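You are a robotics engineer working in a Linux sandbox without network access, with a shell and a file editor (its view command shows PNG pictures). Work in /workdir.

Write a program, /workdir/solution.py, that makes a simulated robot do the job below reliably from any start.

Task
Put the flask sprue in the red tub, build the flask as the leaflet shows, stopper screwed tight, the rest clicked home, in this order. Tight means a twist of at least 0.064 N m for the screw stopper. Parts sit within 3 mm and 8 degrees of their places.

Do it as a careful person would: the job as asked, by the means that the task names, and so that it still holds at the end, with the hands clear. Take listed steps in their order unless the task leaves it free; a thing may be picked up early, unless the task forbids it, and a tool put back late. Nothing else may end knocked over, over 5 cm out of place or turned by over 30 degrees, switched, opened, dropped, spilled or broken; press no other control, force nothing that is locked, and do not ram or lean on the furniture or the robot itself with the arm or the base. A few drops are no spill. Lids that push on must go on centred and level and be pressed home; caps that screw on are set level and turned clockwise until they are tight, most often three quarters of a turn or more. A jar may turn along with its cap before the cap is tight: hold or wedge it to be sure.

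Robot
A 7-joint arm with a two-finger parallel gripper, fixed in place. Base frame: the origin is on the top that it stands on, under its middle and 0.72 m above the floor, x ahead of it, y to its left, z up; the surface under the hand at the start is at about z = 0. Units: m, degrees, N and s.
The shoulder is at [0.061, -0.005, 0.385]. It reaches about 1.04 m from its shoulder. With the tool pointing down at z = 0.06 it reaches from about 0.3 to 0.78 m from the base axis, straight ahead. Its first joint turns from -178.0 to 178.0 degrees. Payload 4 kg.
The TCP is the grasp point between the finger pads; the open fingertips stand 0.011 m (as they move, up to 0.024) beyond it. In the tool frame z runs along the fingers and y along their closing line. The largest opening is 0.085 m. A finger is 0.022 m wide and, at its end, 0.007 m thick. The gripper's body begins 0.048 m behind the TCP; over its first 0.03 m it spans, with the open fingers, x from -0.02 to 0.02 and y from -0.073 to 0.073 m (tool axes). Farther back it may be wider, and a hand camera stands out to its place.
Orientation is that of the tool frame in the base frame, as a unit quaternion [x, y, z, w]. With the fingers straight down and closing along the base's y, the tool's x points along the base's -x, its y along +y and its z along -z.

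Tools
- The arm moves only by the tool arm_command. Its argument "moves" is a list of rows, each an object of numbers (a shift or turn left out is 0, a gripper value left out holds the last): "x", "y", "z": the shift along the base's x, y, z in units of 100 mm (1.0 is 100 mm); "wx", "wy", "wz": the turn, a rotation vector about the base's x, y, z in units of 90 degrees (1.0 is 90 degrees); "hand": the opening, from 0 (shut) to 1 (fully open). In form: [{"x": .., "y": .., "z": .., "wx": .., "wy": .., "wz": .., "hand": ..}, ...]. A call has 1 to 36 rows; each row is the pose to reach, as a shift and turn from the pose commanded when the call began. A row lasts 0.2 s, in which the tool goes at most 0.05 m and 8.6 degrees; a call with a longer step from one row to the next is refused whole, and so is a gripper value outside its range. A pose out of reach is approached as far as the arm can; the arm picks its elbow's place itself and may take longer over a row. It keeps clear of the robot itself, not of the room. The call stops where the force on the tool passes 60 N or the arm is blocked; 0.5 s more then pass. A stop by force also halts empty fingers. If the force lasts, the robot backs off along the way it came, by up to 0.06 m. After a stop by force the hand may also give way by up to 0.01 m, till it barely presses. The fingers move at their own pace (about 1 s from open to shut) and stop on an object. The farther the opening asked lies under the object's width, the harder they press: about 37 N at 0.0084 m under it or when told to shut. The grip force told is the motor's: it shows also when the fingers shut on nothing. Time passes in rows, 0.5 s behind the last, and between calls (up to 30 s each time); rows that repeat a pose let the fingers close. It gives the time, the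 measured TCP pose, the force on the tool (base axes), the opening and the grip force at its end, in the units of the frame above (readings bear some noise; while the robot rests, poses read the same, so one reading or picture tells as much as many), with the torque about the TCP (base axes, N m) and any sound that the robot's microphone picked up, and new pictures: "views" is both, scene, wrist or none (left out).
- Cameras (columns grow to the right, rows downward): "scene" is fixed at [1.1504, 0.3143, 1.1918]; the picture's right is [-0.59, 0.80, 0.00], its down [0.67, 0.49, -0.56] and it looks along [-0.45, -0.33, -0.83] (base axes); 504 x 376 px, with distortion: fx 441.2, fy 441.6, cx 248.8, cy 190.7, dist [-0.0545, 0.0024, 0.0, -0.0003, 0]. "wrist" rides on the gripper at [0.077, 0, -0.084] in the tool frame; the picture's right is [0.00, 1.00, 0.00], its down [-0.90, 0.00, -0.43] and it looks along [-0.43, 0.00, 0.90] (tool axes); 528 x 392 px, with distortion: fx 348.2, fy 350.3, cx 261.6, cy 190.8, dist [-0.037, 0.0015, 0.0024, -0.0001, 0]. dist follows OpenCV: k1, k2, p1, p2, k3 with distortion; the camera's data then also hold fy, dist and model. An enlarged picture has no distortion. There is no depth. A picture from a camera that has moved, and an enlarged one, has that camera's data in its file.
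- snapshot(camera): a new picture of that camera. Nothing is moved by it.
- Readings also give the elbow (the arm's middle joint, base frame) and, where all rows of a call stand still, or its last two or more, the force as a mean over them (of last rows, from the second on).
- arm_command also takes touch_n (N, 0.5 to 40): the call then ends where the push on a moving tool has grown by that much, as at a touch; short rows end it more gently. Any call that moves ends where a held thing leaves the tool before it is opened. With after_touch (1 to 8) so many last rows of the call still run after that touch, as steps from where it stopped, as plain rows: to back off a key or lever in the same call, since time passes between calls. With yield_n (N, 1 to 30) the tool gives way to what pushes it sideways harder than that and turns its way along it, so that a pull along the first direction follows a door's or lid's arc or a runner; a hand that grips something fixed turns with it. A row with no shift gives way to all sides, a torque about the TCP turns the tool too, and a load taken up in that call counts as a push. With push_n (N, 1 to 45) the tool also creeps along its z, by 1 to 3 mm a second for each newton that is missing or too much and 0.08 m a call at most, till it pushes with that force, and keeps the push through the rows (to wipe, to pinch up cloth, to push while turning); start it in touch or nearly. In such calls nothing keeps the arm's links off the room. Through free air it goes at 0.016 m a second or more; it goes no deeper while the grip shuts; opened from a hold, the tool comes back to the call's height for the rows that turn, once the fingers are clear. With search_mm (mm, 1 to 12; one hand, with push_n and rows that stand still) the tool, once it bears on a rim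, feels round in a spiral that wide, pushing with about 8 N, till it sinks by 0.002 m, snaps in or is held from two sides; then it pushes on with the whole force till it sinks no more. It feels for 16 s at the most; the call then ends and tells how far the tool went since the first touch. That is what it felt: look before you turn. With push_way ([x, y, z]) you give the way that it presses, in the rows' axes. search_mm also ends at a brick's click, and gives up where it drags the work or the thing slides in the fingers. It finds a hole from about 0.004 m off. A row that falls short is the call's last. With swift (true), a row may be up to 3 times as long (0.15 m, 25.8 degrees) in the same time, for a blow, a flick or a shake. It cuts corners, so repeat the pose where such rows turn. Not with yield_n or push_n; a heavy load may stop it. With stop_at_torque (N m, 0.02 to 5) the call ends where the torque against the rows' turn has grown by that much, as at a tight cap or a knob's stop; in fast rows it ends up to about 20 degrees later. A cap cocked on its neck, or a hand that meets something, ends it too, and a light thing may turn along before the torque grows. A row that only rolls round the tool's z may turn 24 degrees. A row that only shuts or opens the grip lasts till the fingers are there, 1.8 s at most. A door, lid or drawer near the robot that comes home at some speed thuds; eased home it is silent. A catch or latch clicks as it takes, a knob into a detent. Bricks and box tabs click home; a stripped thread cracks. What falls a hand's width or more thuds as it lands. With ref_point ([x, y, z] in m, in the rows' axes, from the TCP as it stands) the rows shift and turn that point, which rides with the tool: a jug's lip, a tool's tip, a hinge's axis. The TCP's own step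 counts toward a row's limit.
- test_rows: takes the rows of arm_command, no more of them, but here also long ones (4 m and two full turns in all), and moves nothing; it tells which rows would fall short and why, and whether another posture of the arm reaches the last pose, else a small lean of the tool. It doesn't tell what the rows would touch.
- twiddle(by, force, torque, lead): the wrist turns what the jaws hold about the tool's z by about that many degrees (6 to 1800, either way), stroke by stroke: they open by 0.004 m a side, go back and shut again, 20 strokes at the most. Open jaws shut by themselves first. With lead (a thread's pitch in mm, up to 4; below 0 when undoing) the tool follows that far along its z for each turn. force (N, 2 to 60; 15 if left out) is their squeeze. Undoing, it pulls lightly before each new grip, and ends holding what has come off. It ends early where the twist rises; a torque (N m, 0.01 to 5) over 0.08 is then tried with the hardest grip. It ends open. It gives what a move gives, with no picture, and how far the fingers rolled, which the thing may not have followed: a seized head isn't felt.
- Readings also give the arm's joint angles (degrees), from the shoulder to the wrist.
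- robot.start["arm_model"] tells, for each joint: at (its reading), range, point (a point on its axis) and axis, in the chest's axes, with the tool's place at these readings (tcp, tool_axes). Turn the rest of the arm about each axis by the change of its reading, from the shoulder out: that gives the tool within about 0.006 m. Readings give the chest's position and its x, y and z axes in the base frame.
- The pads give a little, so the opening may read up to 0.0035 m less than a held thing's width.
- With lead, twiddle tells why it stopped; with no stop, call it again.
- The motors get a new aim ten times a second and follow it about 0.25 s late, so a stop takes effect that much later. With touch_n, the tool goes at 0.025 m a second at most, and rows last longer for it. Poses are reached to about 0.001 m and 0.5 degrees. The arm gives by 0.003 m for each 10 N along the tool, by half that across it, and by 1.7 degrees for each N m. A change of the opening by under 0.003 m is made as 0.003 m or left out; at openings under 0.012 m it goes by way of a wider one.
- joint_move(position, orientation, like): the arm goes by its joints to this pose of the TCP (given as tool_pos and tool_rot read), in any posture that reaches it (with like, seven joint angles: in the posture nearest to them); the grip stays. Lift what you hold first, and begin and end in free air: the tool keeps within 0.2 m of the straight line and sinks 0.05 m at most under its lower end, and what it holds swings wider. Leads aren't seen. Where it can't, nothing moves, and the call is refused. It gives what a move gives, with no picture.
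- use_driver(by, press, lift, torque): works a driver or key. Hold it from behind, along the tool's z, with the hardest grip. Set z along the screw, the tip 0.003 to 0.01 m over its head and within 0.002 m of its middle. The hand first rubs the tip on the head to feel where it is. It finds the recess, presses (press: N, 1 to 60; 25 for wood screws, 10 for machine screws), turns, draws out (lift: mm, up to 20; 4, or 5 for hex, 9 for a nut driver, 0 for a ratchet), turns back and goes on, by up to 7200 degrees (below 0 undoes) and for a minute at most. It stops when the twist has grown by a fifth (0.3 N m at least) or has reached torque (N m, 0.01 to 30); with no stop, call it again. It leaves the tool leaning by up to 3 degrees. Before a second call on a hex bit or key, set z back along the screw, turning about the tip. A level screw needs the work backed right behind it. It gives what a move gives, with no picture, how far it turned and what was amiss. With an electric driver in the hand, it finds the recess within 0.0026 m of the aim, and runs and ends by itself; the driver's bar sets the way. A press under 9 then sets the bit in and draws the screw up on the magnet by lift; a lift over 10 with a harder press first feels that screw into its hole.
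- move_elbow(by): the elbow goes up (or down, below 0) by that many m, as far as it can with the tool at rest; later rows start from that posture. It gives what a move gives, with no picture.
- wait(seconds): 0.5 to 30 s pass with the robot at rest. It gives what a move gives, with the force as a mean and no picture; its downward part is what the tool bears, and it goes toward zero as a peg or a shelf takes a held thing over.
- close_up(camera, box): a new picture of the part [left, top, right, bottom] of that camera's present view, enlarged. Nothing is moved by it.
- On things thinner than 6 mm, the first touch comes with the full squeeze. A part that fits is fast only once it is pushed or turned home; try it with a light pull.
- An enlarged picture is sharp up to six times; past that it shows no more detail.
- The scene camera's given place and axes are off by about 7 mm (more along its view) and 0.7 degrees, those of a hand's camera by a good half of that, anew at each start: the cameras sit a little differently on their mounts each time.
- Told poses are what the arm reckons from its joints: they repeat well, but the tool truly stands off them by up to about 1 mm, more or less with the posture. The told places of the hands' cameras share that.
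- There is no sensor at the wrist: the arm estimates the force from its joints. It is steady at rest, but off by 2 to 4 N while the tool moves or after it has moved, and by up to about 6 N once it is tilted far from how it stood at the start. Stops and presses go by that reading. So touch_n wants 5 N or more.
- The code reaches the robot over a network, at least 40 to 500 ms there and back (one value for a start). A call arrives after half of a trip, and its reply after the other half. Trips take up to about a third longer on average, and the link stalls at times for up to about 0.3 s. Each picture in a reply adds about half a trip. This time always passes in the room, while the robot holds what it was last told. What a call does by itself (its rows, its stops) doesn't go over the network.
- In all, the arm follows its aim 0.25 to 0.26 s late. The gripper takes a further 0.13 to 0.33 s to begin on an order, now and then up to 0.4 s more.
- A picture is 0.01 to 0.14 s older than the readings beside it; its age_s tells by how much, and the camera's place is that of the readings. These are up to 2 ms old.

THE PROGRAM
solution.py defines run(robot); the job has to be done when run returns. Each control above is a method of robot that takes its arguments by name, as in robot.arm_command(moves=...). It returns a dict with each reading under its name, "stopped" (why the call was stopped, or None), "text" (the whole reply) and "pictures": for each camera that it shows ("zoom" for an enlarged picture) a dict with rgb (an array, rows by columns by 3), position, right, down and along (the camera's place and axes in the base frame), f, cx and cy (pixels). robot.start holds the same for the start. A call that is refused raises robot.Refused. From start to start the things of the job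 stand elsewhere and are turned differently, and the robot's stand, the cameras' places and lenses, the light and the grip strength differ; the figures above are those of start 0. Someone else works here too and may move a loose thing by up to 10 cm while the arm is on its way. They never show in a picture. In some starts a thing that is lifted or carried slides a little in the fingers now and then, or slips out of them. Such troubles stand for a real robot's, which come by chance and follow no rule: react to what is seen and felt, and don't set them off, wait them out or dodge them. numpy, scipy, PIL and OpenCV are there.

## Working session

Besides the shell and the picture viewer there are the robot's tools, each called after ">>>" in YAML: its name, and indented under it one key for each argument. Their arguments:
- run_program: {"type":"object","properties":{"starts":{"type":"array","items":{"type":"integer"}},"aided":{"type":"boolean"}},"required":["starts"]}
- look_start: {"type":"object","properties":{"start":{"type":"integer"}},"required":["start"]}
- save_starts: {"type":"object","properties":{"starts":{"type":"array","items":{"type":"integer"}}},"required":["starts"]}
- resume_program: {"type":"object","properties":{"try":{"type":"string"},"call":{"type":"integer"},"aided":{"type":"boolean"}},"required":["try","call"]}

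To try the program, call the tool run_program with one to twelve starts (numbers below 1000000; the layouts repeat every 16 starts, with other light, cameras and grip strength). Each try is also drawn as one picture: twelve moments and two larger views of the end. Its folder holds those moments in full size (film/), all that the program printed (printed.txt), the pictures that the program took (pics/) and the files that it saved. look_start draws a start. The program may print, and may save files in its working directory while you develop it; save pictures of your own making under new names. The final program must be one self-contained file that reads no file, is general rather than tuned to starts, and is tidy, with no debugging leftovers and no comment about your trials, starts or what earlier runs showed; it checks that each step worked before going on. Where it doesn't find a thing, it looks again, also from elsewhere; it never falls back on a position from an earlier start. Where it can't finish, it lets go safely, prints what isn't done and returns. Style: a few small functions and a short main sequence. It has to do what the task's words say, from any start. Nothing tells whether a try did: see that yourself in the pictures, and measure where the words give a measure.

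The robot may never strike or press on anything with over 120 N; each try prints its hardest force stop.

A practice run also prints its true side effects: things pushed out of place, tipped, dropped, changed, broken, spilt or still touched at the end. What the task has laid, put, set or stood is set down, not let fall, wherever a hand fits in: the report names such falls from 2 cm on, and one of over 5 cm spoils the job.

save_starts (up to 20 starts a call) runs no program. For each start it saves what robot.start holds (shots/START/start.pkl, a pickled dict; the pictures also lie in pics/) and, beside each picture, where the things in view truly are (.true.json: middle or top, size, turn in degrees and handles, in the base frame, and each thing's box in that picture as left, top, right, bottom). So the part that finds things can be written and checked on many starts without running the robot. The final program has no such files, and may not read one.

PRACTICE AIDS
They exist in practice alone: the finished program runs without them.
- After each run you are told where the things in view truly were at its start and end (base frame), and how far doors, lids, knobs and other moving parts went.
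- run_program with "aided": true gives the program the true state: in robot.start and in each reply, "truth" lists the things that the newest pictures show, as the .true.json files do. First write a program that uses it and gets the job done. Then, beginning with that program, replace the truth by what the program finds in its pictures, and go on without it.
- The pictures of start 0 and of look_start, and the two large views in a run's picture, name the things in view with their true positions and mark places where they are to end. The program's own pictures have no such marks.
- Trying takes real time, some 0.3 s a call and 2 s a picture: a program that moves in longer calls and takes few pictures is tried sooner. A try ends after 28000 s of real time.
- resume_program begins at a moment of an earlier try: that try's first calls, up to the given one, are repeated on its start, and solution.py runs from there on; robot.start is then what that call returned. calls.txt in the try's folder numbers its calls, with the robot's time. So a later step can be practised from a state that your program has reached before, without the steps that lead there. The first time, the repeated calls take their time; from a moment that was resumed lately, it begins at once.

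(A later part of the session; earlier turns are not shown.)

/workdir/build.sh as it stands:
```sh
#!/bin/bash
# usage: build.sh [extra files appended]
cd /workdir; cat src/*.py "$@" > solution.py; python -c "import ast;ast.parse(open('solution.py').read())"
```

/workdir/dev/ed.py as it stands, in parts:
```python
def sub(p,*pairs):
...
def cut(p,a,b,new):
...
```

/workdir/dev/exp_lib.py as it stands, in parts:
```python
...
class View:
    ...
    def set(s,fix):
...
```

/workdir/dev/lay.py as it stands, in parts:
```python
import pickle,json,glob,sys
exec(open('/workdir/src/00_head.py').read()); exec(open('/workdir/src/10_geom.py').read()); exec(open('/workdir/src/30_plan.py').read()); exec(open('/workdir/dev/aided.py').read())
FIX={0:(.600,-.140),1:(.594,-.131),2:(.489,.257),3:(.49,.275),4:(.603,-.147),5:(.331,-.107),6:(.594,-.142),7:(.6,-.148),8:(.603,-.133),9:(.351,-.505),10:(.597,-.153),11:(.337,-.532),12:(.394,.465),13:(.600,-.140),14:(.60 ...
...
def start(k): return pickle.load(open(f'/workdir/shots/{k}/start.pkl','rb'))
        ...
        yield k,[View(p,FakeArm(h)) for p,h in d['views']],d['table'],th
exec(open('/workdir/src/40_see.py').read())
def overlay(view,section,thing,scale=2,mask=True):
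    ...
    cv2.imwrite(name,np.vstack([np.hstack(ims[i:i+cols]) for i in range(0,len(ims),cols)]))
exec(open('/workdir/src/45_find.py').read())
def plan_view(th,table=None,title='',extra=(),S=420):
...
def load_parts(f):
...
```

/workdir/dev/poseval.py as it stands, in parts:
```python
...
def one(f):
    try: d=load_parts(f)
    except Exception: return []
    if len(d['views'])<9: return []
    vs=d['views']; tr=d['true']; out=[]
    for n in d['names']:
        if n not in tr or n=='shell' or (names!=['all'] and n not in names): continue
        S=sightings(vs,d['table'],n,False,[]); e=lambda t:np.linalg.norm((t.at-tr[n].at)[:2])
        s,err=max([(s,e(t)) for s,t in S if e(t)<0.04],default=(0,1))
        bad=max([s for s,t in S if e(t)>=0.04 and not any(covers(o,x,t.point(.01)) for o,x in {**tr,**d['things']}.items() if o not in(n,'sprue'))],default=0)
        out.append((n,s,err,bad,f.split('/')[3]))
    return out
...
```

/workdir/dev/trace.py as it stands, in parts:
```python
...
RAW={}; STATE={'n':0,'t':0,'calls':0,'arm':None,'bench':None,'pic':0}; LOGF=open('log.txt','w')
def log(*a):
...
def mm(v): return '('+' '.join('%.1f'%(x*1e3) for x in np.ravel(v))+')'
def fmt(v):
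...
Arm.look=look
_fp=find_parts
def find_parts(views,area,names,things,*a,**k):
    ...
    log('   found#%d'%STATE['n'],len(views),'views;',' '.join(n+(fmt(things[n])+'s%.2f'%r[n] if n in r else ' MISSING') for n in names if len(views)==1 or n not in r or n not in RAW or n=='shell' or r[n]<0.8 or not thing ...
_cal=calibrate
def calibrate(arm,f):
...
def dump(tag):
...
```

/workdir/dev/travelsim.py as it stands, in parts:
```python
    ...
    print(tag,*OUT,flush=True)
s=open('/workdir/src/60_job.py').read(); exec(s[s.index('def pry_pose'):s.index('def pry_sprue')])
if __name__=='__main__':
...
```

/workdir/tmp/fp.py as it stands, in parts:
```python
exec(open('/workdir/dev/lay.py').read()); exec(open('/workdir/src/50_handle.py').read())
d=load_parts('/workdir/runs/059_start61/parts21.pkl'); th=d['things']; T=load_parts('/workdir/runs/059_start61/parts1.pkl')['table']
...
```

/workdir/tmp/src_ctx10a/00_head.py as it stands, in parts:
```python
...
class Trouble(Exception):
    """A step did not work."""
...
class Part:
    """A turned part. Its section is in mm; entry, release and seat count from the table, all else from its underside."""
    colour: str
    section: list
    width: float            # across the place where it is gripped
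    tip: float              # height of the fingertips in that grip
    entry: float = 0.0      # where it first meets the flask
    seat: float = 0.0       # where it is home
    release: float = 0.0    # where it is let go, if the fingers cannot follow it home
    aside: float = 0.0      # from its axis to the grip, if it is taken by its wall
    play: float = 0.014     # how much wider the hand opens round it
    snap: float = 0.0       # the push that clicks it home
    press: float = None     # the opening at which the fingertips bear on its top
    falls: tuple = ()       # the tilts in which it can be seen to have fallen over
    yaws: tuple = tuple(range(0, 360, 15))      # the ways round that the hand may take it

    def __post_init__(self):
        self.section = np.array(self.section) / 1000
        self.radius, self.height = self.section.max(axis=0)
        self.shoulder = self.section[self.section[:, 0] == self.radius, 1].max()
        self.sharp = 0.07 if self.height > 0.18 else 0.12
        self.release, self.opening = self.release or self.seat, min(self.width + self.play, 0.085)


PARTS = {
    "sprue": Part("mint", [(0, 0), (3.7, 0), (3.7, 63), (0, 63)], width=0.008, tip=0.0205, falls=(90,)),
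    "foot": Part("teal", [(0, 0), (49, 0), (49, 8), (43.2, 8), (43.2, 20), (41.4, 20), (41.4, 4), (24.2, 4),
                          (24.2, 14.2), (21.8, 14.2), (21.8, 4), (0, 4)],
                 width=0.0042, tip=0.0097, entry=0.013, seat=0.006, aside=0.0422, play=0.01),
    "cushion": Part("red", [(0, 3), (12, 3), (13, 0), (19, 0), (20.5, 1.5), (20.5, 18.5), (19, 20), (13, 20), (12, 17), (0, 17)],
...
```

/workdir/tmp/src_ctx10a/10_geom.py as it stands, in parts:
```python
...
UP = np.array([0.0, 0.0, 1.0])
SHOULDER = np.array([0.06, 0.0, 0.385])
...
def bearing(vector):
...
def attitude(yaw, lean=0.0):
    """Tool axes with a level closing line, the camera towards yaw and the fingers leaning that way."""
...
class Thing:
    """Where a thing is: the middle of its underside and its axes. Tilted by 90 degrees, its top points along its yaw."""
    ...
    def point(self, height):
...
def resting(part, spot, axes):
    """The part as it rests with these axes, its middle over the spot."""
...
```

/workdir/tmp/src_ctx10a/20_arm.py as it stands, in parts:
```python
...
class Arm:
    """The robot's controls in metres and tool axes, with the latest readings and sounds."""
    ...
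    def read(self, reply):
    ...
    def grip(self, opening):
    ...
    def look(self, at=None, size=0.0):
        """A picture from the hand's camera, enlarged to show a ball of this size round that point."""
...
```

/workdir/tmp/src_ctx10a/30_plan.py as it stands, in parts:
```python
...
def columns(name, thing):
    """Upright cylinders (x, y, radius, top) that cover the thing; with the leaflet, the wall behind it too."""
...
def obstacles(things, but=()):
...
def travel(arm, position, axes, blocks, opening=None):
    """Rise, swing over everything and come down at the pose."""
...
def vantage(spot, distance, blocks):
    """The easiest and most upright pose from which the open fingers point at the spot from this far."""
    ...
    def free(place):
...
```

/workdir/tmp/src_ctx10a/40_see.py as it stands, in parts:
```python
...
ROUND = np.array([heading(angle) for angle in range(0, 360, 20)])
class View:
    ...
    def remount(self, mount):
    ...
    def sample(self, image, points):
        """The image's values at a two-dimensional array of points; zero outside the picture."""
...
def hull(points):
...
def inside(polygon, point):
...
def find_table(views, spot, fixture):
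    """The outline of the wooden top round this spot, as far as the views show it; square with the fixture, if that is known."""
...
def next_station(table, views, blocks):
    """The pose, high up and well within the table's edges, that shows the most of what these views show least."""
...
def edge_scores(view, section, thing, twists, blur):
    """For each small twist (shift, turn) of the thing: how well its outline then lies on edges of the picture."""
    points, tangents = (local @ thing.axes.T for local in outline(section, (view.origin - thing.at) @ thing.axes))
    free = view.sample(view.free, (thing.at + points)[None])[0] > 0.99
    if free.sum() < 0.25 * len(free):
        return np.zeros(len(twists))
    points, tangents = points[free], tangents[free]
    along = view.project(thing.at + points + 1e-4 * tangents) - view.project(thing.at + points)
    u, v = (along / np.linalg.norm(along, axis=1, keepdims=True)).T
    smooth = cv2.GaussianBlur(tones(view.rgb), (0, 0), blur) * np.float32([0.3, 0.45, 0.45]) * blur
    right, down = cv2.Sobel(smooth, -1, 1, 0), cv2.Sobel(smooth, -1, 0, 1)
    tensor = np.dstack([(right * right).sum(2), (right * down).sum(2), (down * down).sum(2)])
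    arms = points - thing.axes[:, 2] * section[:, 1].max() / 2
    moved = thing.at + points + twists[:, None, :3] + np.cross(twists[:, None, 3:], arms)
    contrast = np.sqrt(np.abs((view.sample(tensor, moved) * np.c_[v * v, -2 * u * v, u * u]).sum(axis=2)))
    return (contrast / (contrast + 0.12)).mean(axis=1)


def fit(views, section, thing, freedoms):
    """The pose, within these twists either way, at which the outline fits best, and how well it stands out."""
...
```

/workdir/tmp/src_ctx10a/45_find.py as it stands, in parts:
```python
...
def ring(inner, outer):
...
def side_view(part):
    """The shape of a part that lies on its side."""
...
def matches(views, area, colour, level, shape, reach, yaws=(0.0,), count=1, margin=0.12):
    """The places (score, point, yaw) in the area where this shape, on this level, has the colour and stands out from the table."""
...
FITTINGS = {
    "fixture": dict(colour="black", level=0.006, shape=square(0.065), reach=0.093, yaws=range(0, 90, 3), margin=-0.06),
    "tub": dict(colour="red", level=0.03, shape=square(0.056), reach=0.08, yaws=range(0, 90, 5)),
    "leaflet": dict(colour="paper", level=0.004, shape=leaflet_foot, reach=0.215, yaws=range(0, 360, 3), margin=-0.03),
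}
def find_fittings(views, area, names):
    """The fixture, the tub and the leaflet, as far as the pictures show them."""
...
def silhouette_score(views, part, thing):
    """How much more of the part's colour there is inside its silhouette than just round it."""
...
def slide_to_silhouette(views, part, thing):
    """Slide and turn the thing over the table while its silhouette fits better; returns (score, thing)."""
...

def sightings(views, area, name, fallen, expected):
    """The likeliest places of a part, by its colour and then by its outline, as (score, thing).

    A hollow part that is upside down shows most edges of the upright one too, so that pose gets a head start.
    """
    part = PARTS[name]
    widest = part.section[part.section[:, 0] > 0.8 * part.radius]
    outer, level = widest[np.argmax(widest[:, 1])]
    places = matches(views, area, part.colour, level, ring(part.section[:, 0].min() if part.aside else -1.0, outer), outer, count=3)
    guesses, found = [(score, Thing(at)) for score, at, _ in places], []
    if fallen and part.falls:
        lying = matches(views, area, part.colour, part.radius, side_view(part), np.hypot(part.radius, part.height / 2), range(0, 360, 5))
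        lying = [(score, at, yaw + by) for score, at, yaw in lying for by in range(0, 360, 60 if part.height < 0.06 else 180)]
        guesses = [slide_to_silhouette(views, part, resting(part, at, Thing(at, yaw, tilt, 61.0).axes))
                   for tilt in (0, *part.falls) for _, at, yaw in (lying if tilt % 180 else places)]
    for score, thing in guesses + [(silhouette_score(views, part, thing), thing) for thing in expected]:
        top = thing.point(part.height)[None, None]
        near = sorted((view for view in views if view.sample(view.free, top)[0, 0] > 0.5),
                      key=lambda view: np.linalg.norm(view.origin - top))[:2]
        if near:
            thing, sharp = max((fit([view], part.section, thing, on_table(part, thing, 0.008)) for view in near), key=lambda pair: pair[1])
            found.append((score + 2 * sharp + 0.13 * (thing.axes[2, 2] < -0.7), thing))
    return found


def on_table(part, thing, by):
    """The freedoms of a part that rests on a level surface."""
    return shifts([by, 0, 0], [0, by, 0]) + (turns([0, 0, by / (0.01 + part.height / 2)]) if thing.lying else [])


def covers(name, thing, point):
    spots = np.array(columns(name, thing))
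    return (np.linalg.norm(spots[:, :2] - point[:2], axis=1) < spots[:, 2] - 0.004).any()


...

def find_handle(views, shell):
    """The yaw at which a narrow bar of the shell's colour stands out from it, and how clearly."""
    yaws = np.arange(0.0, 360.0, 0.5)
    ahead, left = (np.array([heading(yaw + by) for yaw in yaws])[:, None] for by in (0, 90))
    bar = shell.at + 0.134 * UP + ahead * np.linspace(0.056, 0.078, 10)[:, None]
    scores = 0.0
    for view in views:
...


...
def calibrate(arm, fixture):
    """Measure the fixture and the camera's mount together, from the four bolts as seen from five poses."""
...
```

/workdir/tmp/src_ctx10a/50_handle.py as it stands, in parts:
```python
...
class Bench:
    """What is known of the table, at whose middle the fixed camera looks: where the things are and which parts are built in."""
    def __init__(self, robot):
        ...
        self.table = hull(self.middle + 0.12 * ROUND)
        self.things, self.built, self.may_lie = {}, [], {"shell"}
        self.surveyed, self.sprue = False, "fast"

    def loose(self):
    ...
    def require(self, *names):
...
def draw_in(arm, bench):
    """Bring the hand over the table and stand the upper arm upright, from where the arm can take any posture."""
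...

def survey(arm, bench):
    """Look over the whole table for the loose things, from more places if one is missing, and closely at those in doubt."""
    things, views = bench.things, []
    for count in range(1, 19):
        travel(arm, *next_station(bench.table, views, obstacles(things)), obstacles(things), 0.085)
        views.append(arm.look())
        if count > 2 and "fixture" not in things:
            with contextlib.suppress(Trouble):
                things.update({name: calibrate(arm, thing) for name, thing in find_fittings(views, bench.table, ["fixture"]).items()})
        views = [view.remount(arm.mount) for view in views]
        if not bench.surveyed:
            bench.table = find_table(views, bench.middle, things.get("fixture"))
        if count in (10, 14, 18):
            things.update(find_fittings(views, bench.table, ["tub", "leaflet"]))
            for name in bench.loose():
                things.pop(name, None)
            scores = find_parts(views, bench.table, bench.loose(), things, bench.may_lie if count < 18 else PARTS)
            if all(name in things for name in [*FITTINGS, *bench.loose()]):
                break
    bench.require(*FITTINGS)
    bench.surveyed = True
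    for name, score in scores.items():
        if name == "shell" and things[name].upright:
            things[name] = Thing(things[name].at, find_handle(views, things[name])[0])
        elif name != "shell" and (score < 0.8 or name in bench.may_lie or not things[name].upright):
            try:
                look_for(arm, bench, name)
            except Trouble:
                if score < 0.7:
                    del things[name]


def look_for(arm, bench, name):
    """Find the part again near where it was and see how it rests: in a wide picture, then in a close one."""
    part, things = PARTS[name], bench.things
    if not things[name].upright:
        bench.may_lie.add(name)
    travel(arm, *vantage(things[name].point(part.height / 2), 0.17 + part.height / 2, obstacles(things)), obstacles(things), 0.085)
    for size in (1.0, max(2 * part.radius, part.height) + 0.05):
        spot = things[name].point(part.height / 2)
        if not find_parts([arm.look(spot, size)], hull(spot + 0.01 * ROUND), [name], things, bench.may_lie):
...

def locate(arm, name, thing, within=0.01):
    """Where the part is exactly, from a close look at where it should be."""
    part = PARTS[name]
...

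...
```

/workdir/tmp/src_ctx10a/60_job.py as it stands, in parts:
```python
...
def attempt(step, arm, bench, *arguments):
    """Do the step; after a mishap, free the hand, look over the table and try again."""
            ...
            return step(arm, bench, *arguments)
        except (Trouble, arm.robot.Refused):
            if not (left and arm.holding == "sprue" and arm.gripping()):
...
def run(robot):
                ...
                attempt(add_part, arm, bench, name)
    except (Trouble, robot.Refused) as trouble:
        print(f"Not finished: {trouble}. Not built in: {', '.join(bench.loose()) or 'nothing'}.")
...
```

View /workdir/tmp/a.png

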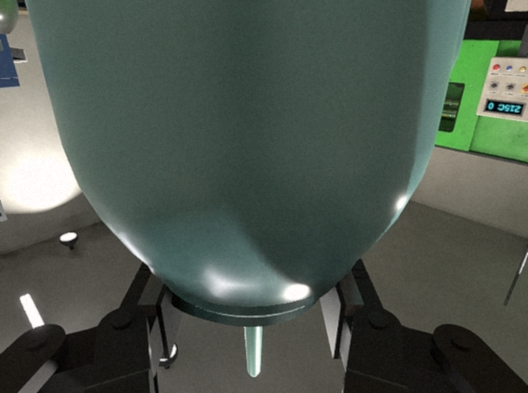

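```bash
cd /workdir; cat > tmp/e1.py <<'E'
exec(open('dev/ed.py').read())
import re
s=open('src/00_head.py').read()
s=s.replace('falls: tuple = ()       # the tilts in which it can be seen to have fallen over','rests: tuple = (0,)     # the tilts in which it can come to rest after a fall')
s=s.replace('tip=0.0205, falls=(90,)','tip=0.0205, rests=(90,)')
s=re.sub(r'falls=\((\d+),\)',r'rests=(0, \1)',s); s=re.sub(r'falls=\((\d+), 180\)',r'rests=(0, \1, 180)',s)
open('src/00_head.py','w').write(s)
sub('40_see.py',('''    free = view.sample(view.free, (thing.at + points)[None])[0] > 0.99
    if free.sum() < 0.25 * len(free):
''','''    free = view.sample(view.free, (thing.at + points)[None])[0] > 0.99 if len(points) else []
    if sum(free) <= 0.25 * len(free):
'''))
cut('45_find.py','def sightings(','def on_table(','''def sightings(views, area, name, fallen, expected=()):
    """The likeliest places of a part, by its colour and then by its outline, as (score, name, thing, eye that saw it best).

    A hollow part that is upside down shows most edges of the upright one too, so that pose gets a head start.
    """
    part = PARTS[name]
    widest = part.section[part.section[:, 0] > 0.8 * part.radius]
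    outer, level = widest[np.argmax(widest[:, 1])]
    places = matches(views, area, part.colour, level, ring(part.section[:, 0].min() if part.aside else -1.0, outer), outer, count=3)
    guesses, found = [(score, Thing(at)) for score, at, _ in places], []
    if fallen and any(part.rests):
        lying = matches(views, area, part.colour, part.radius, side_view(part), np.hypot(part.radius, part.height / 2),
                        range(0, 360, 5), count=3 if part.height > 0.06 else 1)
        lying = [(score, at, yaw + by) for score, at, yaw in lying for by in range(0, 360, 60 if part.height < 0.06 else 180)]
        guesses = [slide_to_silhouette(views, part, resting(part, at, Thing(at, yaw, tilt, 61.0).axes))
                   for tilt in part.rests for _, at, yaw in (lying if tilt % 180 else places)]
    for score, thing in guesses + [(silhouette_score(views, part, thing), thing) for thing in expected]:
        top = thing.point(part.height)[None, None]
        near = sorted((view for view in views if view.sample(view.free, top)[0, 0] > 0.5), key=lambda view: np.linalg.norm(view.origin - top))
        fits = [(*fit([view], part.section, thing, on_table(part, thing, 0.008)), view.origin) for view in near[:2]]
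        if fits:
            thing, sharp, eye = max(fits, key=lambda entry: entry[1])
            found.append((score + 2 * sharp + 0.13 * (thing.axes[2, 2] < -0.7), name, thing, eye))
    return found


''')
cut('45_find.py','def covers(','def find_handle(','''def hides(name, thing, point, eye):
    """Whether the thing takes up the place under this point, or stands between it and the eye."""
    spots, sight = np.array(columns(name, thing)), np.vstack([point * [1, 1, 0], np.linspace(point, eye, 40)])[:, None]
    return ((np.linalg.norm(sight[..., :2] - spots[:, :2], axis=2) < spots[:, 2] - 0.004) & (sight[..., 2] < spots[:, 3])).any()


def enter(seen, things, least=0.4):
    """Enter each part that is missing among the things, at its likeliest place that they leave open; returns their scores."""
    scores = {}
    for score, name, thing, eye in sorted(seen, key=lambda entry: -entry[0]):
        middle = thing.point(PARTS[name].height / 2)
        if score > least and name not in things and not any(hides(other, there, middle, eye) for other, there in things.items()):
            things[name], scores[name] = thing, score
    return scores


''')
cut('50_handle.py','def survey(','def locate(','''def survey(arm, bench):
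    """Look over the whole table for the things, from more places if one is missing."""
    things, views = bench.things, []
    for count in range(1, 19):
        travel(arm, *next_station(bench.table, views, obstacles(things)), obstacles(things), 0.085)
        views.append(arm.look())
        if count > 2 and "fixture" not in things:
            with contextlib.suppress(Trouble):
                things.update({name: calibrate(arm, thing) for name, thing in find_fittings(views, bench.table, ["fixture"]).items()})
        views = [view.remount(arm.mount) for view in views]
        if not bench.surveyed:
            bench.table = find_table(views, bench.middle, things.get("fixture"))
        if count in (10, 14, 18):
            things.update(find_fittings(views, bench.table, ["tub", "leaflet"]))
            if all(name in things for name in FITTINGS) and find_loose(arm, bench, views, bench.may_lie if count < 18 else PARTS):
                break
    bench.require(*FITTINGS)
    bench.surveyed = True


def find_loose(arm, bench, views, fallen):
    """Find the loose parts anew; true if all are there. One in doubt gets a close look, and its next likeliest place if it fails that."""
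    things = bench.things
    seen = [sighting for name in bench.loose() for sighting in sightings(views, bench.table, name, name in fallen)]
    for name in bench.loose():
        things.pop(name, None)
    while scores := enter(seen, things):
        seen = [(score, name, thing, eye) for score, name, thing, eye in seen
                if name not in scores or np.linalg.norm(thing.at - things[name].at) > 0.02 + PARTS[name].height]
        if scores.pop("shell", None) and things["shell"].upright:
            things["shell"] = Thing(things["shell"].at, find_handle(views, things["shell"])[0])
        for name in [name for name in scores if scores[name] < 0.8 or name in fallen]:
            try:
                look_for(arm, bench, name)
            except Trouble:
                if scores[name] < 0.7 or name in fallen:
                    del things[name]
    return all(name in things for name in bench.loose())


def look_for(arm, bench, name):
    """Find the part again near where it was and see how it rests: in a wide picture, then in a close one."""
    part, things = PARTS[name], bench.things
    if not things[name].upright:
        bench.may_lie.add(name)
    travel(arm, *vantage(things[name].point(part.height / 2), 0.17 + part.height / 2, obstacles(things)), obstacles(things), 0.085)
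    for size, least in ((1.0, 0.4), (max(2 * part.radius, part.height) + 0.05, 0.65)):
        spot, others = things[name].point(part.height / 2), {other: things[other] for other in things if other != name}
        if not enter(sightings([arm.look(spot, size)], hull(spot + 0.01 * ROUND), name, name in bench.may_lie, [things[name]]), others, least):
            raise Trouble(f"the {name} is not where it was")
        things[name] = others[name]


''')
sub('50_handle.py',('{}, [], {"shell"}','{}, [], {"shell", "sprue"}'))
sub('60_job.py',('except (Trouble, arm.robot.Refused):','except Exception:'),('except (Trouble, robot.Refused) as trouble:','except Exception as trouble:'))
E
python tmp/e1.py; grep -n rests src/*.py | cut -c1-60; cat > tmp/ev.py <<'E'
# offline check of enter() on all saved surveys and close looks
exec(open('/workdir/dev/lay.py').read())
from multiprocessing import Pool
cv2.setNumThreads(1)
def one(f):
    try: d=load_parts(f)
    except Exception: return None
    vs=d['views']; tr=d['true']; names=d['names']
    if (len(vs)>1)!=(sys.argv[1]=='s'): return None
    fallen=set(d.get('fallen',['shell']))|{'sprue'}
    th={n:t for n,t in d['things'].items() if n not in names}
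    seen=[x for n in names for x in sightings(vs,d['table'],n,n in fallen,[d['things'][n]] if len(vs)==1 and n in d['things'] else [])]
    sc=enter(seen,th); out=[]
    for n in names:
        if n not in d['raw']: continue
        c=np.array(d['raw'][n]['centre'])
        if n not in sc: out.append(n+' MISSING(best %s)'%[round(float(x[0]),2) for x in seen if x[1]==n and np.linalg.norm((x[2].point(PARTS[n].height/2)-c)[:2])<.035][:3]); continue
        e=np.linalg.norm((th[n].point(PARTS[n].height/2)-c)[:2])
        if e>(0.03 if n=='shell' else 0.012): out.append('%s off %.0f s%.2f'%(n,e*1e3,sc[n]))
    return f.split('runs/')[1],out
if __name__=='__main__':
    fs=[f for g in sys.argv[2:] for f in sorted(glob.glob(f'/workdir/runs/{g}'))]
    R=[r for r in Pool(2).imap(one,fs) if r]
    print(len(R),'checked')
    for f,o in R:
        if o: print(f,*o)
E
time timeout 570 python tmp/ev.py s '06[24]_*/parts1.pkl' '05[3]_*/parts1.pkl'
```

```text
src/00_head.py:48:    rests: tuple = (0,)     # the tilts in
src/00_head.py:60:    "sprue": Part("mint", [(0, 0), (3.7, 0
src/00_head.py:65:                    width=0.041, tip=0.006
src/00_head.py:68:                  width=0.038, tip=0.157, 
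src/00_head.py:72:                     width=0.038, tip=0.02
src/00_head.py:76:                  width=0.0515, tip=0.1875
src/00_head.py:82:                    width=0.042, tip=0.006
src/00_head.py:84:                   width=0.013, tip=0.009,
src/00_head.py:86:                   width=0.022, tip=0.007,
src/00_head.py:88:                      width=0.050, tip=0.0
src/00_head.py:91:                width=0.069, tip=0.004, en
src/10_geom.py:58:    """The part as it rests with these axe
src/45_find.py:93:    if fallen and any(part.rests):
src/45_find.py:98:                   for tilt in part.rests 
src/45_find.py:110:    """The freedoms of a part that rests 
src/50_handle.py:82:    """Find the part again near where it
32 checked
062_start69/parts1.pkl strainer off 12 s0.54
062_start79/parts1.pkl collar off 313 s0.50 strainer MISSING(best [])
064_start88/parts1.pkl cushion MISSING(best []) liner off 984 s0.49 strainer MISSING(best [])
real	4m51.075s
user	9m18.010s
sys	0m10.073s
```

```bash
cd /workdir; grep -h 'found#[1-3] ' runs/062_start79/log.txt runs/064_start88/log.txt runs/062_start69/log.txt | cut -c1-250; cat > tmp/q.py <<'E'
exec(open('/workdir/dev/lay.py').read())
import time
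for f in ['064_start92/parts6','064_start89/parts6','064_start93/parts4']:
    d=load_parts('runs/'+f+'.pkl'); t0=time.time()
    for n in ('liner','sprue'):
        if n in d['names']: print(f,n,[(round(float(s),2),t.at.round(3).tolist(),round(t.axes[2,2])) for s,_,t,e in sightings(d['views'],d['table'],n,n in d['fallen'] or n=='sprue')],time.time()-t0)
for f in ['064_start89/parts7','064_start89/parts8','064_start89/parts17','064_start93/parts6','064_start93/parts16','064_start93/parts23']:
    d=load_parts('runs/'+f+'.pkl'); th={n:t for n,t in d['things'].items() if n!='sprue'}
    S=sightings(d['views'],d['table'],'sprue',True); print(f,[round(float(x[0]),2) for x in S],enter(S,th))
E
python tmp/q.py
```

```text
 67  106    found#1 10 views; collar(619.2 133.6 0.0)y0s0.50 strainer MISSING shell(494.8 -218.4 48.0)y151t90.0s1.21 button(346.8 17.3 0.0)y0s0.73
 83  146    found#2 14 views; collar(893.8 -14.4 0.0)y0s1.21 strainer(892.0 58.8 0.0)y0s0.75 shell(494.8 -218.4 48.0)y151t90.0s1.17 spring(607.3 51.9 0.0)y0s1.23 button(346.8 17.3 0.0)y0s0.73
 87  172    found#3 1 views; strainer(892.4 58.9 0.0)y0s1.25
157  274    found#1 10 views; cushion(242.6 -249.3 0.0)y0s0.40 liner(635.0 -304.2 0.0)y0s0.48 collar(718.0 -145.9 0.0)y0s1.20 strainer MISSING shell(347.8 -227.9 48.0)y83t90.0s1.27 spring(527.9 -245.9 0.0)y0s1.34 button(577.1 14.9 0.0)y0s1.35
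173  313    found#2 14 views; foot(675.9 7.2 0.0)y0s0.78 collar(718.1 -145.9 0.0)y0s1.19 strainer(873.3 -65.3 0.0)y0s0.94 shell(347.8 -227.9 48.0)y83t90.0s1.27 spring(527.8 -246.0 0.0)y0s1.34 button(577.1 14.9 0.0)y0s1.24
178  340    found#3 1 views; foot(676.4 6.9 0.0)y0s1.18
 64   91    found#1 10 views; liner(203.1 -42.9 0.0)y0s0.78 strainer(67.1 -324.6 0.0)y0s0.52 shell(515.8 4.1 48.0)y-111t90.0s1.15
 68  114    found#2 1 views; liner(203.1 -44.1 0.0)y0s1.13
 69  114    found#3 1 views; liner(202.9 -43.9 0.0)y0s1.26
064_start92/parts6 liner [(0.67, [0.318, 0.608, 0.0], 1), (0.84, [-0.36, 0.098, 0.039], 0), (0.83, [-0.359, 0.096, 0.039], 0), (0.45, [1.009, 0.488, 0.039], 0)] 4.609559774398804
064_start89/parts6 liner [(1.15, [0.371, -0.675, 0.0], 1), (0.47, [0.313, -0.949, 0.0], 1), (0.43, [-0.328, -0.381, 0.0], 1)] 1.0457513332366943
064_start89/parts6 sprue [(0.37, [0.462, -0.601, 0.004], 0), (0.36, [0.424, -0.549, 0.004], 0), (0.3, [0.232, -0.479, 0.004], 0), (0.3, [0.235, -0.415, 0.004], 0), (0.39, [0.535, -0.578, 0.004], 0), (0.39, [0.509, -0.519, 0.004], 0)] 6.168048620223999
064_start93/parts4 liner [(1.11, [0.905, -0.342, 0.0], 1), (0.53, [0.04, -0.505, 0.0], 1), (0.47, [0.852, -0.491, 0.0], 1)] 0.8417177200317383
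064_start93/parts4 sprue [(0.39, [0.333, 0.045, 0.004], 0), (0.39, [0.293, 0.092, 0.004], 0), (0.38, [0.352, -0.145, 0.004], 0), (0.38, [0.414, -0.129, 0.004], 0), (0.3, [0.284, 0.012, 0.004], 0), (0.31, [0.331, 0.053, 0.004], 0)] 4.366471767425537
064_start89/parts7 [0.58, 0.6, 0.56, 0.57, 0.6, 0.6] {'sprue': np.float64(0.5659651063325194)}
064_start89/parts8 [0.46, 0.46, 0.46, 0.47, 0.43, 0.43] {}
064_start89/parts17 [0.17, 0.18, 0.28, 0.3, 0.27, 0.28] {}
064_start93/parts6 [0.57, 0.56, 0.62, 0.63, 0.52, 0.44] {}
064_start93/parts16 [0.79, 0.8, 0.78, 0.77, 0.67] {}
064_start93/parts23 [0.32, 0.33, 0.34, 0.35, 0.33, 0.32] {}
```

```bash
cd /workdir; python - <<'E'
s=open('dev/trace.py').read()
i=s.index('_fp=find_parts'); j=s.index('_cal=calibrate')
s=s[:i]+'''_si=sightings; _en=enter
def sightings(views,area,name,fallen,expected=()):
    STATE['quiet']=1; r=_si(views,area,name,fallen,expected); STATE['quiet']=0
    if STATE.get('views') is not views or STATE.get('nv')!=len(views): STATE.update(views=views,nv=len(views),area=area,names=[],fallen=[],old={n:(t.at,t.axes) for n,t in STATE['bench'].things.items()},fresh=1)
    STATE['names'].append(name); STATE['fallen']+=[name]*bool(fallen); return r
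def enter(seen,things,*a):
    r=_en(seen,things,*a); views=STATE['views']; names=STATE['names']
    if STATE.pop('fresh',0):
        STATE['n']+=1
        pickle.dump(dict(views=[(v.picture,v.hand) for v in views],mount=STATE['arm'].mount,wood=STATE['arm'].wood,table=STATE['area'],raw=RAW,names=names,things=STATE['old'],fallen=STATE['fallen']),open('parts%d.pkl'%STATE['n'],'wb'))
        log('   found#%d'%STATE['n'],len(views),'views;',' '.join(n+(fmt(things[n])+'s%.2f'%r[n] if n in r else ' MISSING') for n in names if len(views)==1 or n not in r or n=='shell' or r[n]<0.8 or not things[n].upright or (n in RAW and np.hypot(*(things[n].at-RAW[n]['centre'])[:2])>0.003)))
    elif r: log('   next:',' '.join(n+fmt(things[n])+'s%.2f'%r[n] for n in r))
    return r
_rec=recover
def recover(*a):
    import sys
    if sys.exc_info()[0] not in (None,Trouble): log('!! TROUBLE unexpected',traceback.format_exc()[-900:])
    return _rec(*a)
'''+s[j:]
open('dev/trace.py','w').write(s)
E
cat > tmp/sprue.py <<'E'
CHAOS={'n':0}
_pit=put_in_tub
def put_in_tub(arm,bench):
    if not CHAOS['n']:
        CHAOS['n']=1; rng=np.random.default_rng(int(arm.lens['rgb'].astype(int).sum()))
        a,b=bench.things['shell'].at,bench.things['tub'].at
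        for _ in range(99):
            p=a+(b-a)*rng.uniform(.2,.8)+np.r_[rng.normal(0,.05,2),0]
            if min(np.linalg.norm(p-a),np.linalg.norm(p-b))>.1 and inside(bench.table,p)>.08 and np.linalg.norm(p)>.33: break
        travel(arm,p+.3*UP,attitude(bearing(p-SHOULDER),5),obstacles(bench.things))
        arm.grip(0.02); arm.grip(0.0); log('CHAOS drop sprue',mm(p)); raise Trouble('chaos')
    return _pit(arm,bench)
def RESUME(robot):
    arm,bench=Arm(robot),Bench(robot); draw_in(arm,bench); attempt(remove_sprue,arm,bench); log('DONE')
E
./build.sh dev/trace.py tmp/sprue.py
```

```text
(no output)
```

>>> run_program:
  starts: [3,6,11,13,19,22,27,29]
  aided: true

```text
start 3: the program ran to its end; ended at 412 s after 211 calls; force stops 0; side effects: fl shell/sprue was dropped, not set down; flask sprue was let fall 5 cm into its place; picture: runs/065_start3/film.png
truly, at the start (base frame, m): flask sprue middle [0.315, 0.23, 0.216], turned 165.0 degrees; red tub top [0.122, 0.333, 0.004], turned -172.0 degrees; flask foot middle [0.889, 0.233, 0.01], turned -28.0 degrees; liner cushion middle [0.612, 0.166, 0.01], turned -38.0 degrees; steel liner middle [0.665, 0.277, 0.085], turned 26.0 degrees; rubber collar middle [0.761, 0.139, 0.005], turned 116.0 degrees; tea strainer middle [0.752, 0.385, 0.019], turned -53.0 degrees; stopper spring middle [0.208, 0.386, 0.01], turned 33.0 degrees; inner cup middle [0.425, 0.472, 0.015], turned 139.0 degrees; small flask shell middle [0.298, 0.234, 0.098], turned 165.0 degrees; neck gasket middle [0.2, 0.507, 0.004], turned 56.0 degrees; screw stopper middle [0.091, 0.483, 0.013], turned 146.0 degrees; pouring button middle [0.41, 0.163, 0.008], turned -16.0 degrees; flask cup middle [0.269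, 0.387, 0.026], turned 94.0 degrees; leaflet middle [0.453, 0.011, 0.133], turned -178.0 degrees
truly, at the end (base frame, m): flask sprue middle [0.133, 0.343, 0.007], turned -121.0 degrees; red tub top [0.122, 0.333, 0.004], turned -172.0 degrees; flask foot middle [0.889, 0.233, 0.01], turned -28.0 degrees; liner cushion middle [0.612, 0.166, 0.01], turned -38.0 degrees; steel liner middle [0.665, 0.277, 0.085], turned 26.0 degrees; rubber collar middle [0.761, 0.139, 0.005], turned 116.0 degrees; stopper spring middle [0.208, 0.386, 0.01], turned 33.0 degrees; inner cup middle [0.425, 0.472, 0.015], turned 139.0 degrees; small flask shell middle [0.537, 0.429, 0.098], turned 167.0 degrees; neck gasket middle [0.2, 0.507, 0.004], turned 56.0 degrees; screw stopper middle [0.091, 0.483, 0.013], turned 146.0 degrees; pouring button middle [0.41, 0.163, 0.008], turned -16.0 degrees; flask cup middle [0.269, 0.387, 0.026], turned 94.0 degrees; red tub middle [0.122, 0.333, 0.023], turned -172.0 degrees

start 6: the program ran to its end; ended at 401 s after 239 calls; force stops 0; side effects: none; picture: runs/065_start6/film.png
truly, at the start (base frame, m): flask sprue middle [0.415, -0.195, 0.216], turned 153.0 degrees; flask foot middle [0.795, 0.014, 0.01], turned -160.0 degrees; liner cushion middle [0.743, -0.242, 0.01], turned -44.0 degrees; steel liner middle [0.753, -0.136, 0.085], turned 143.0 degrees; rubber collar middle [0.982, -0.031, 0.005], turned -163.0 degrees; tea strainer middle [0.998, -0.171, 0.019], turned -11.0 degrees; stopper spring middle [0.555, -0.231, 0.01], turned -26.0 degrees; inner cup middle [0.44, 0.005, 0.015], turned 80.0 degrees; small flask shell middle [0.4, -0.187, 0.098], turned 153.0 degrees; neck gasket middle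 [0.556, 0.017, 0.004], turned -48.0 degrees; screw stopper middle [0.304, -0.042, 0.013], turned 43.0 degrees; pouring button middle [0.496, -0.056, 0.008], turned 176.0 degrees; flask cup middle [0.207, -0.056, 0.026], turned -8.0 degrees
truly, at the end (base frame, m): flask sprue middle [0.224, -0.203, 0.007], turned 101.0 degrees; red tub top [0.221, -0.203, 0.004], turned -159.0 degrees; flask foot middle [0.795, 0.014, 0.01], turned -160.0 degrees; liner cushion middle [0.743, -0.242, 0.01], turned -44.0 degrees; steel liner middle [0.753, -0.136, 0.085], turned 143.0 degrees; rubber collar middle [0.982, -0.031, 0.005], turned -163.0 degrees; tea strainer middle [0.998, -0.171, 0.019], turned -11.0 degrees; inner cup middle [0.44, 0.005, 0.015], turned 80.0 degrees; small flask shell middle [0.252, -0.385, 0.098], turned -178.0 degrees; neck gasket middle [0.556, 0.017, 0.004], turned -48.0 degrees; screw stopper middle [0.304, -0.042, 0.013], turned 43.0 degrees; pouring button middle [0.496, -0.056, 0.008], turned 176.0 degrees; flask cup middle [0.207, -0.056, 0.026], turned -8.0 degrees; red tub middle [0.221, -0.203, 0.023], turned -159.0 degrees

start 11: the program ran to its end; ended at 675 s after 373 calls; force stops 0; side effects: none; picture: runs/065_start11/film.png
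truly, at the start (base frame, m): flask sprue middle [0.159, -0.425, 0.216], turned 114.0 degrees; red tub top [0.054, -0.229, 0.004], turned 149.0 degrees; flask foot middle [0.546, -0.505, 0.01], turned -62.0 degrees; liner cushion middle [0.277, -0.454, 0.01], turned -21.0 degrees; steel liner middle [0.679, -0.594, 0.085], turned -150.0 degrees; rubber collar middle [0.446, -0.637, 0.005], turned -5.0 degrees; tea strainer middle [0.553, -0.703, 0.019], turned -128.0 degrees; stopper spring middle [0.412, -0.398, 0.01], turned -150.0 degrees; inner cup middle [0.414, -0.482, 0.015], turned -59.0 degrees; small flask shell middle [0.151, -0.409, 0.098], turned 114.0 degrees; neck gasket middle [0.347, -0.375, 0.004], turned 51.0 degrees; screw stopper middle [0.234, -0.596, 0.013], turned -97.0 degrees; pouring button middle [0.37, -0.316, 0.008], turned -95.0 degrees; flask cup middle [0.274, -0.259, 0.026], turned -85.0 degrees; leaflet middle [0.056, -0.629, 0.133], turned 137.0 degrees
truly, at the end (base frame, m): flask sprue middle [0.045, -0.247, 0.007], turned -6.0 degrees; red tub top [0.054, -0.229, 0.004], turned 149.0 degrees; flask foot middle [0.546, -0.505, 0.01], turned -62.0 degrees; liner cushion middle [0.277, -0.454, 0.01], turned -21.0 degrees; steel liner middle [0.679, -0.594, 0.085], turned -150.0 degrees; rubber collar middle [0.446, -0.637, 0.005], turned -5.0 degrees; tea strainer middle [0.553, -0.703, 0.019], turned -128.0 degrees; stopper spring middle [0.412, -0.398, 0.01], turned -150.0 degrees; inner cup middle [0.414, -0.482, 0.015], turned -59.0 degrees; small flask shell middle [0.152, -0.409, 0.098], turned 115.0 degrees; neck gasket middle [0.347, -0.375, 0.004], turned 51.0 degrees; screw stopper middle [0.234, -0.596, 0.013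], turned -97.0 degrees; pouring button middle [0.37, -0.316, 0.008], turned -95.0 degrees; flask cup middle [0.274, -0.259, 0.026], turned -85.0 degrees; red tub middle [0.054, -0.229, 0.023], turned 149.0 degrees

start 13: the program ran to its end; ended at 688 s after 366 calls; force stops 0; side effects: fl shell/sprue was dropped, not set down; picture: runs/065_start13/film.png
truly, at the start (base frame, m): flask sprue middle [0.402, -0.177, 0.216], turned 165.0 degrees; flask foot middle [0.594, 0.056, 0.01], turned 74.0 degrees; liner cushion middle [0.466, -0.024, 0.01], turned 95.0 degrees; steel liner middle [0.905, -0.339, 0.085], turned 174.0 degrees; rubber collar middle [0.771, -0.139, 0.005], turned -66.0 degrees; tea strainer middle [0.943, -0.014, 0.019], turned 125.0 degrees; inner cup middle [0.303, 0.047, 0.015], turned -159.0 degrees; small flask shell middle [0.385, -0.173, 0.098], turned 165.0 degrees; neck gasket middle [0.524, -0.219, 0.004], turned 52.0 degrees; screw stopper middle [0.691, -0.058, 0.013], turned -33.0 degrees; pouring button middle [0.546, -0.057, 0.008], turned -121.0 degrees; flask cup middle [0.362, -0.041, 0.026], turned -175.0 degrees
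truly, at the end (base frame, m): flask sprue middle [0.129, -0.029, 0.003], turned -64.0 degrees; flask foot middle [0.594, 0.056, 0.01], turned 74.0 degrees; liner cushion middle [0.466, -0.024, 0.01], turned 95.0 degrees; steel liner middle [0.905, -0.339, 0.085], turned 174.0 degrees; rubber collar middle [0.771, -0.139, 0.005], turned -66.0 degrees; tea strainer middle [0.943, -0.014, 0.019], turned 125.0 degrees; inner cup middle [0.303, 0.047, 0.015], turned -159.0 degrees; small flask shell middle [0.386, -0.173, 0.098], turned 165.0 degrees; neck gasket middle [0.524, -0.219, 0.004], turned 52.0 degrees; screw stopper middle [0.691, -0.058, 0.013], turned -33.0 degrees; pouring button middle [0.546, -0.057, 0.008], turned -121.0 degrees; flask cup middle [0.362, -0.041, 0.026], turned -175.0 degrees; leaflet middle [0.588, -0.375, 0.133], turned -178.0 degrees
<run_path>.Trouble: the hand cannot get at the sprue

start 19: the program ran to its end; ended at 477 s after 256 calls; force stops 0; side effects: none; picture: runs/065_start19/film.png
truly, at the start (base frame, m): flask sprue middle [0.315, 0.23, 0.216], turned 165.0 degrees; red tub top [0.122, 0.333, 0.004], turned -172.0 degrees; flask foot middle [0.889, 0.233, 0.01], turned -28.0 degrees; liner cushion middle [0.612, 0.166, 0.01], turned -38.0 degrees; steel liner middle [0.665, 0.277, 0.085], turned 26.0 degrees; rubber collar middle [0.761, 0.139, 0.005], turned 116.0 degrees; tea strainer middle [0.752, 0.385, 0.019], turned -53.0 degrees; stopper spring middle [0.208, 0.386, 0.01], turned 33.0 degrees; inner cup middle [0.425, 0.472, 0.015], turned 139.0 degrees; small flask shell middle [0.298, 0.234, 0.098], turned 165.0 degrees; neck gasket middle [0.2, 0.507, 0.004], turned 56.0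 degrees; screw stopper middle [0.091, 0.483, 0.013], turned 146.0 degrees; pouring button middle [0.41, 0.163, 0.008], turned -16.0 degrees; flask cup middle [0.269, 0.387, 0.026], turned 94.0 degrees; leaflet middle [0.453, 0.011, 0.133], turned -178.0 degrees
truly, at the end (base frame, m): flask sprue middle [0.121, 0.33, 0.007], turned -11.0 degrees; red tub top [0.122, 0.333, 0.004], turned -172.0 degrees; flask foot middle [0.889, 0.233, 0.01], turned -28.0 degrees; liner cushion middle [0.612, 0.166, 0.01], turned -38.0 degrees; steel liner middle [0.665, 0.277, 0.085], turned 26.0 degrees; rubber collar middle [0.761, 0.139, 0.005], turned 116.0 degrees; tea strainer middle [0.752, 0.385, 0.019], turned -53.0 degrees; stopper spring middle [0.208, 0.386, 0.01], turned 33.0 degrees; inner cup middle [0.425, 0.472, 0.015], turned 139.0 degrees; small flask shell middle [0.538, 0.429, 0.098], turned 167.0 degrees; neck gasket middle [0.2, 0.507, 0.004], turned 56.0 degrees; screw stopper middle [0.091, 0.483, 0.013], turned 146.0 degrees; pouring button middle [0.41, 0.163, 0.008], turned -16.0 degrees; flask cup middle [0.269, 0.387, 0.026], turned 94.0 degrees; red tub middle [0.122, 0.333, 0.023], turned -172.0 degrees

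start 22: the program ran to its end; ended at 620 s after 313 calls; force stops 0; side effects: fl shell/sprue was dropped, not set down; flask sprue was let fall 29 cm into its place; picture: runs/065_start22/film.png
truly, at the start (base frame, m): flask sprue middle [0.415, -0.195, 0.216], turned 153.0 degrees; red tub top [0.221, -0.203, 0.004], turned -159.0 degrees; flask foot middle [0.795, 0.014, 0.01], turned -160.0 degrees; liner cushion middle [0.743, -0.242, 0.01], turned -44.0 degrees; steel liner middle [0.753, -0.136, 0.085], turned 143.0 degrees; rubber collar middle [0.982, -0.031, 0.005], turned -163.0 degrees; tea strainer middle [0.998, -0.171, 0.019], turned -11.0 degrees; stopper spring middle [0.555, -0.231, 0.01], turned -26.0 degrees; inner cup middle [0.44, 0.005, 0.015], turned 80.0 degrees; small flask shell middle [0.4, -0.187, 0.098], turned 153.0 degrees; neck gasket middle [0.556, 0.017, 0.004], turned -48.0 degrees; screw stopper middle [0.304, -0.042, 0.013], turned 43.0 degrees; pouring button middle [0.496, -0.056, 0.008], turned 176.0 degrees; flask cup middle [0.207, -0.056, 0.026], turned -8.0 degrees; red tub middle [0.221, -0.203, 0.023], turned -159.0 degrees
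truly, at the end (base frame, m): flask sprue middle [0.171, -0.083, 0.003], turned -145.0 degrees; flask foot middle [0.795, 0.014, 0.01], turned -160.0 degrees; liner cushion middle [0.743, -0.242, 0.01], turned -44.0 degrees; steel liner middle [0.753, -0.136, 0.085], turned 143.0 degrees; rubber collar middle [0.982, -0.031, 0.005], turned -163.0 degrees; tea strainer middle [0.998, -0.171, 0.019], turned -11.0 degrees; stopper spring middle [0.555, -0.231, 0.01], turned -26.0 degrees; inner cup middle [0.44, 0.005, 0.015], turned 80.0 degrees; small flask shell middle [0.4, -0.187, 0.098], turned 153.0 degrees; neck gasket middle [0.556, 0.017, 0.004], turned -48.0 degrees; screw stopper middle [0.304, -0.042, 0.013], turned 43.0 degrees; pouring button middle [0.496, -0.056, 0.008], turned 176.0 degrees; flask cup middle [0.207, -0.056, 0.026], turned -8.0 degrees; red tub middle [0.221, -0.203, 0.023], turned -159.0 degrees
<run_path>.Trouble: the hand cannot get at the sprue

start 27: the program ran to its end; ended at 711 s after 326 calls; force stops 0; side effects: fl shell/sprue was dropped, not set down; flask sprue was let fall 30 cm into its place; picture: runs/065_start27/film.png
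truly, at the start (base frame, m): flask sprue middle [0.159, -0.425, 0.216], turned 114.0 degrees; red tub top [0.054, -0.229, 0.004], turned 149.0 degrees; flask foot middle [0.546, -0.505, 0.01], turned -62.0 degrees; liner cushion middle [0.277, -0.454, 0.01], turned -21.0 degrees; steel liner middle [0.679, -0.594, 0.085], turned -150.0 degrees; rubber collar middle [0.446, -0.637, 0.005], turned -5.0 degrees; tea strainer middle [0.553, -0.703, 0.019], turned -128.0 degrees; stopper spring middle [0.412, -0.398, 0.01], turned -150.0 degrees; inner cup middle [0.414, -0.482, 0.015], turned -59.0 degrees; small flask shell middle [0.151, -0.409, 0.098], turned 114.0 degrees; neck gasket middle [0.347, -0.375, 0.004], turned 51.0 degrees; screw stopper middle [0.234, -0.596, 0.013], turned -97.0 degrees; pouring button middle [0.37, -0.316, 0.008], turned -95.0 degrees; flask cup middle [0.274, -0.259, 0.026], turned -85.0 degrees
truly, at the end (base frame, m): flask sprue middle [0.086, -0.348, 0.003], turned -116.0 degrees; red tub top [0.054, -0.229, 0.004], turned 149.0 degrees; flask foot middle [0.546, -0.505, 0.01], turned -62.0 degrees; liner cushion middle [0.277, -0.454, 0.01], turned -21.0 degrees; steel liner middle [0.679, -0.594, 0.085], turned -150.0 degrees; rubber collar middle [0.446, -0.637, 0.005], turned -5.0 degrees; tea strainer middle [0.553, -0.703, 0.019], turned -128.0 degrees; stopper spring middle [0.412, -0.398, 0.01], turned -150.0 degrees; inner cup middle [0.414, -0.482, 0.015], turned -59.0 degrees; small flask shell middle [0.151, -0.41, 0.098], turned 114.0 degrees; neck gasket middle [0.347, -0.375, 0.004], turned 51.0 degrees; screw stopper middle [0.234, -0.596, 0.013], turned -97.0 degrees; pouring button middle [0.37, -0.316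, 0.008], turned -95.0 degrees; flask cup middle [0.274, -0.259, 0.026], turned -85.0 degrees; red tub middle [0.054, -0.229, 0.023], turned 149.0 degrees; leaflet middle [0.056, -0.629, 0.133], turned 137.0 degrees
<run_path>.Trouble: there is no free place for the shell

start 29: the program ran to its end; ended at 589 s after 328 calls; force stops 0; side effects: fl shell/sprue was dropped, not set down; flask sprue was let fall 30 cm into its place; picture: runs/065_start29/film.png
truly, at the start (base frame, m): flask sprue middle [0.402, -0.177, 0.216], turned 165.0 degrees; flask foot middle [0.594, 0.056, 0.01], turned 74.0 degrees; liner cushion middle [0.466, -0.024, 0.01], turned 95.0 degrees; steel liner middle [0.905, -0.339, 0.085], turned 174.0 degrees; rubber collar middle [0.771, -0.139, 0.005], turned -66.0 degrees; tea strainer middle [0.943, -0.014, 0.019], turned 125.0 degrees; stopper spring middle [0.172, -0.03, 0.01], turned 23.0 degrees; inner cup middle [0.303, 0.047, 0.015], turned -159.0 degrees; small flask shell middle [0.385, -0.173, 0.098], turned 165.0 degrees; neck gasket middle [0.524, -0.219, 0.004], turned 52.0 degrees; screw stopper middle [0.691, -0.058, 0.013], turned -33.0 degrees; pouring button middle [0.546, -0.057, 0.008], turned -121.0 degrees; flask cup middle [0.362, -0.041, 0.026], turned -175.0 degrees
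truly, at the end (base frame, m): flask sprue middle [0.321, -0.225, 0.003], turned 120.0 degrees; flask foot middle [0.594, 0.056, 0.01], turned 74.0 degrees; liner cushion middle [0.466, -0.024, 0.01], turned 95.0 degrees; steel liner middle [0.905, -0.339, 0.085], turned 174.0 degrees; rubber collar middle [0.771, -0.139, 0.005], turned -66.0 degrees; stopper spring middle [0.172, -0.03, 0.01], turned 23.0 degrees; inner cup middle [0.303, 0.047, 0.015], turned -159.0 degrees; small flask shell middle [0.386, -0.174, 0.098], turned 165.0 degrees; neck gasket middle [0.524, -0.219, 0.004], turned 52.0 degrees; screw stopper middle [0.691, -0.058, 0.013], turned -33.0 degrees; pouring button middle [0.546, -0.057, 0.008], turned -121.0 degrees; flask cup middle [0.362, -0.041, 0.026], turned -175.0 degrees; leaflet middle [0.588, -0.375, 0.133], turned -178.0 degrees
<run_path>.Trouble: the hand cannot get at the sprue
```

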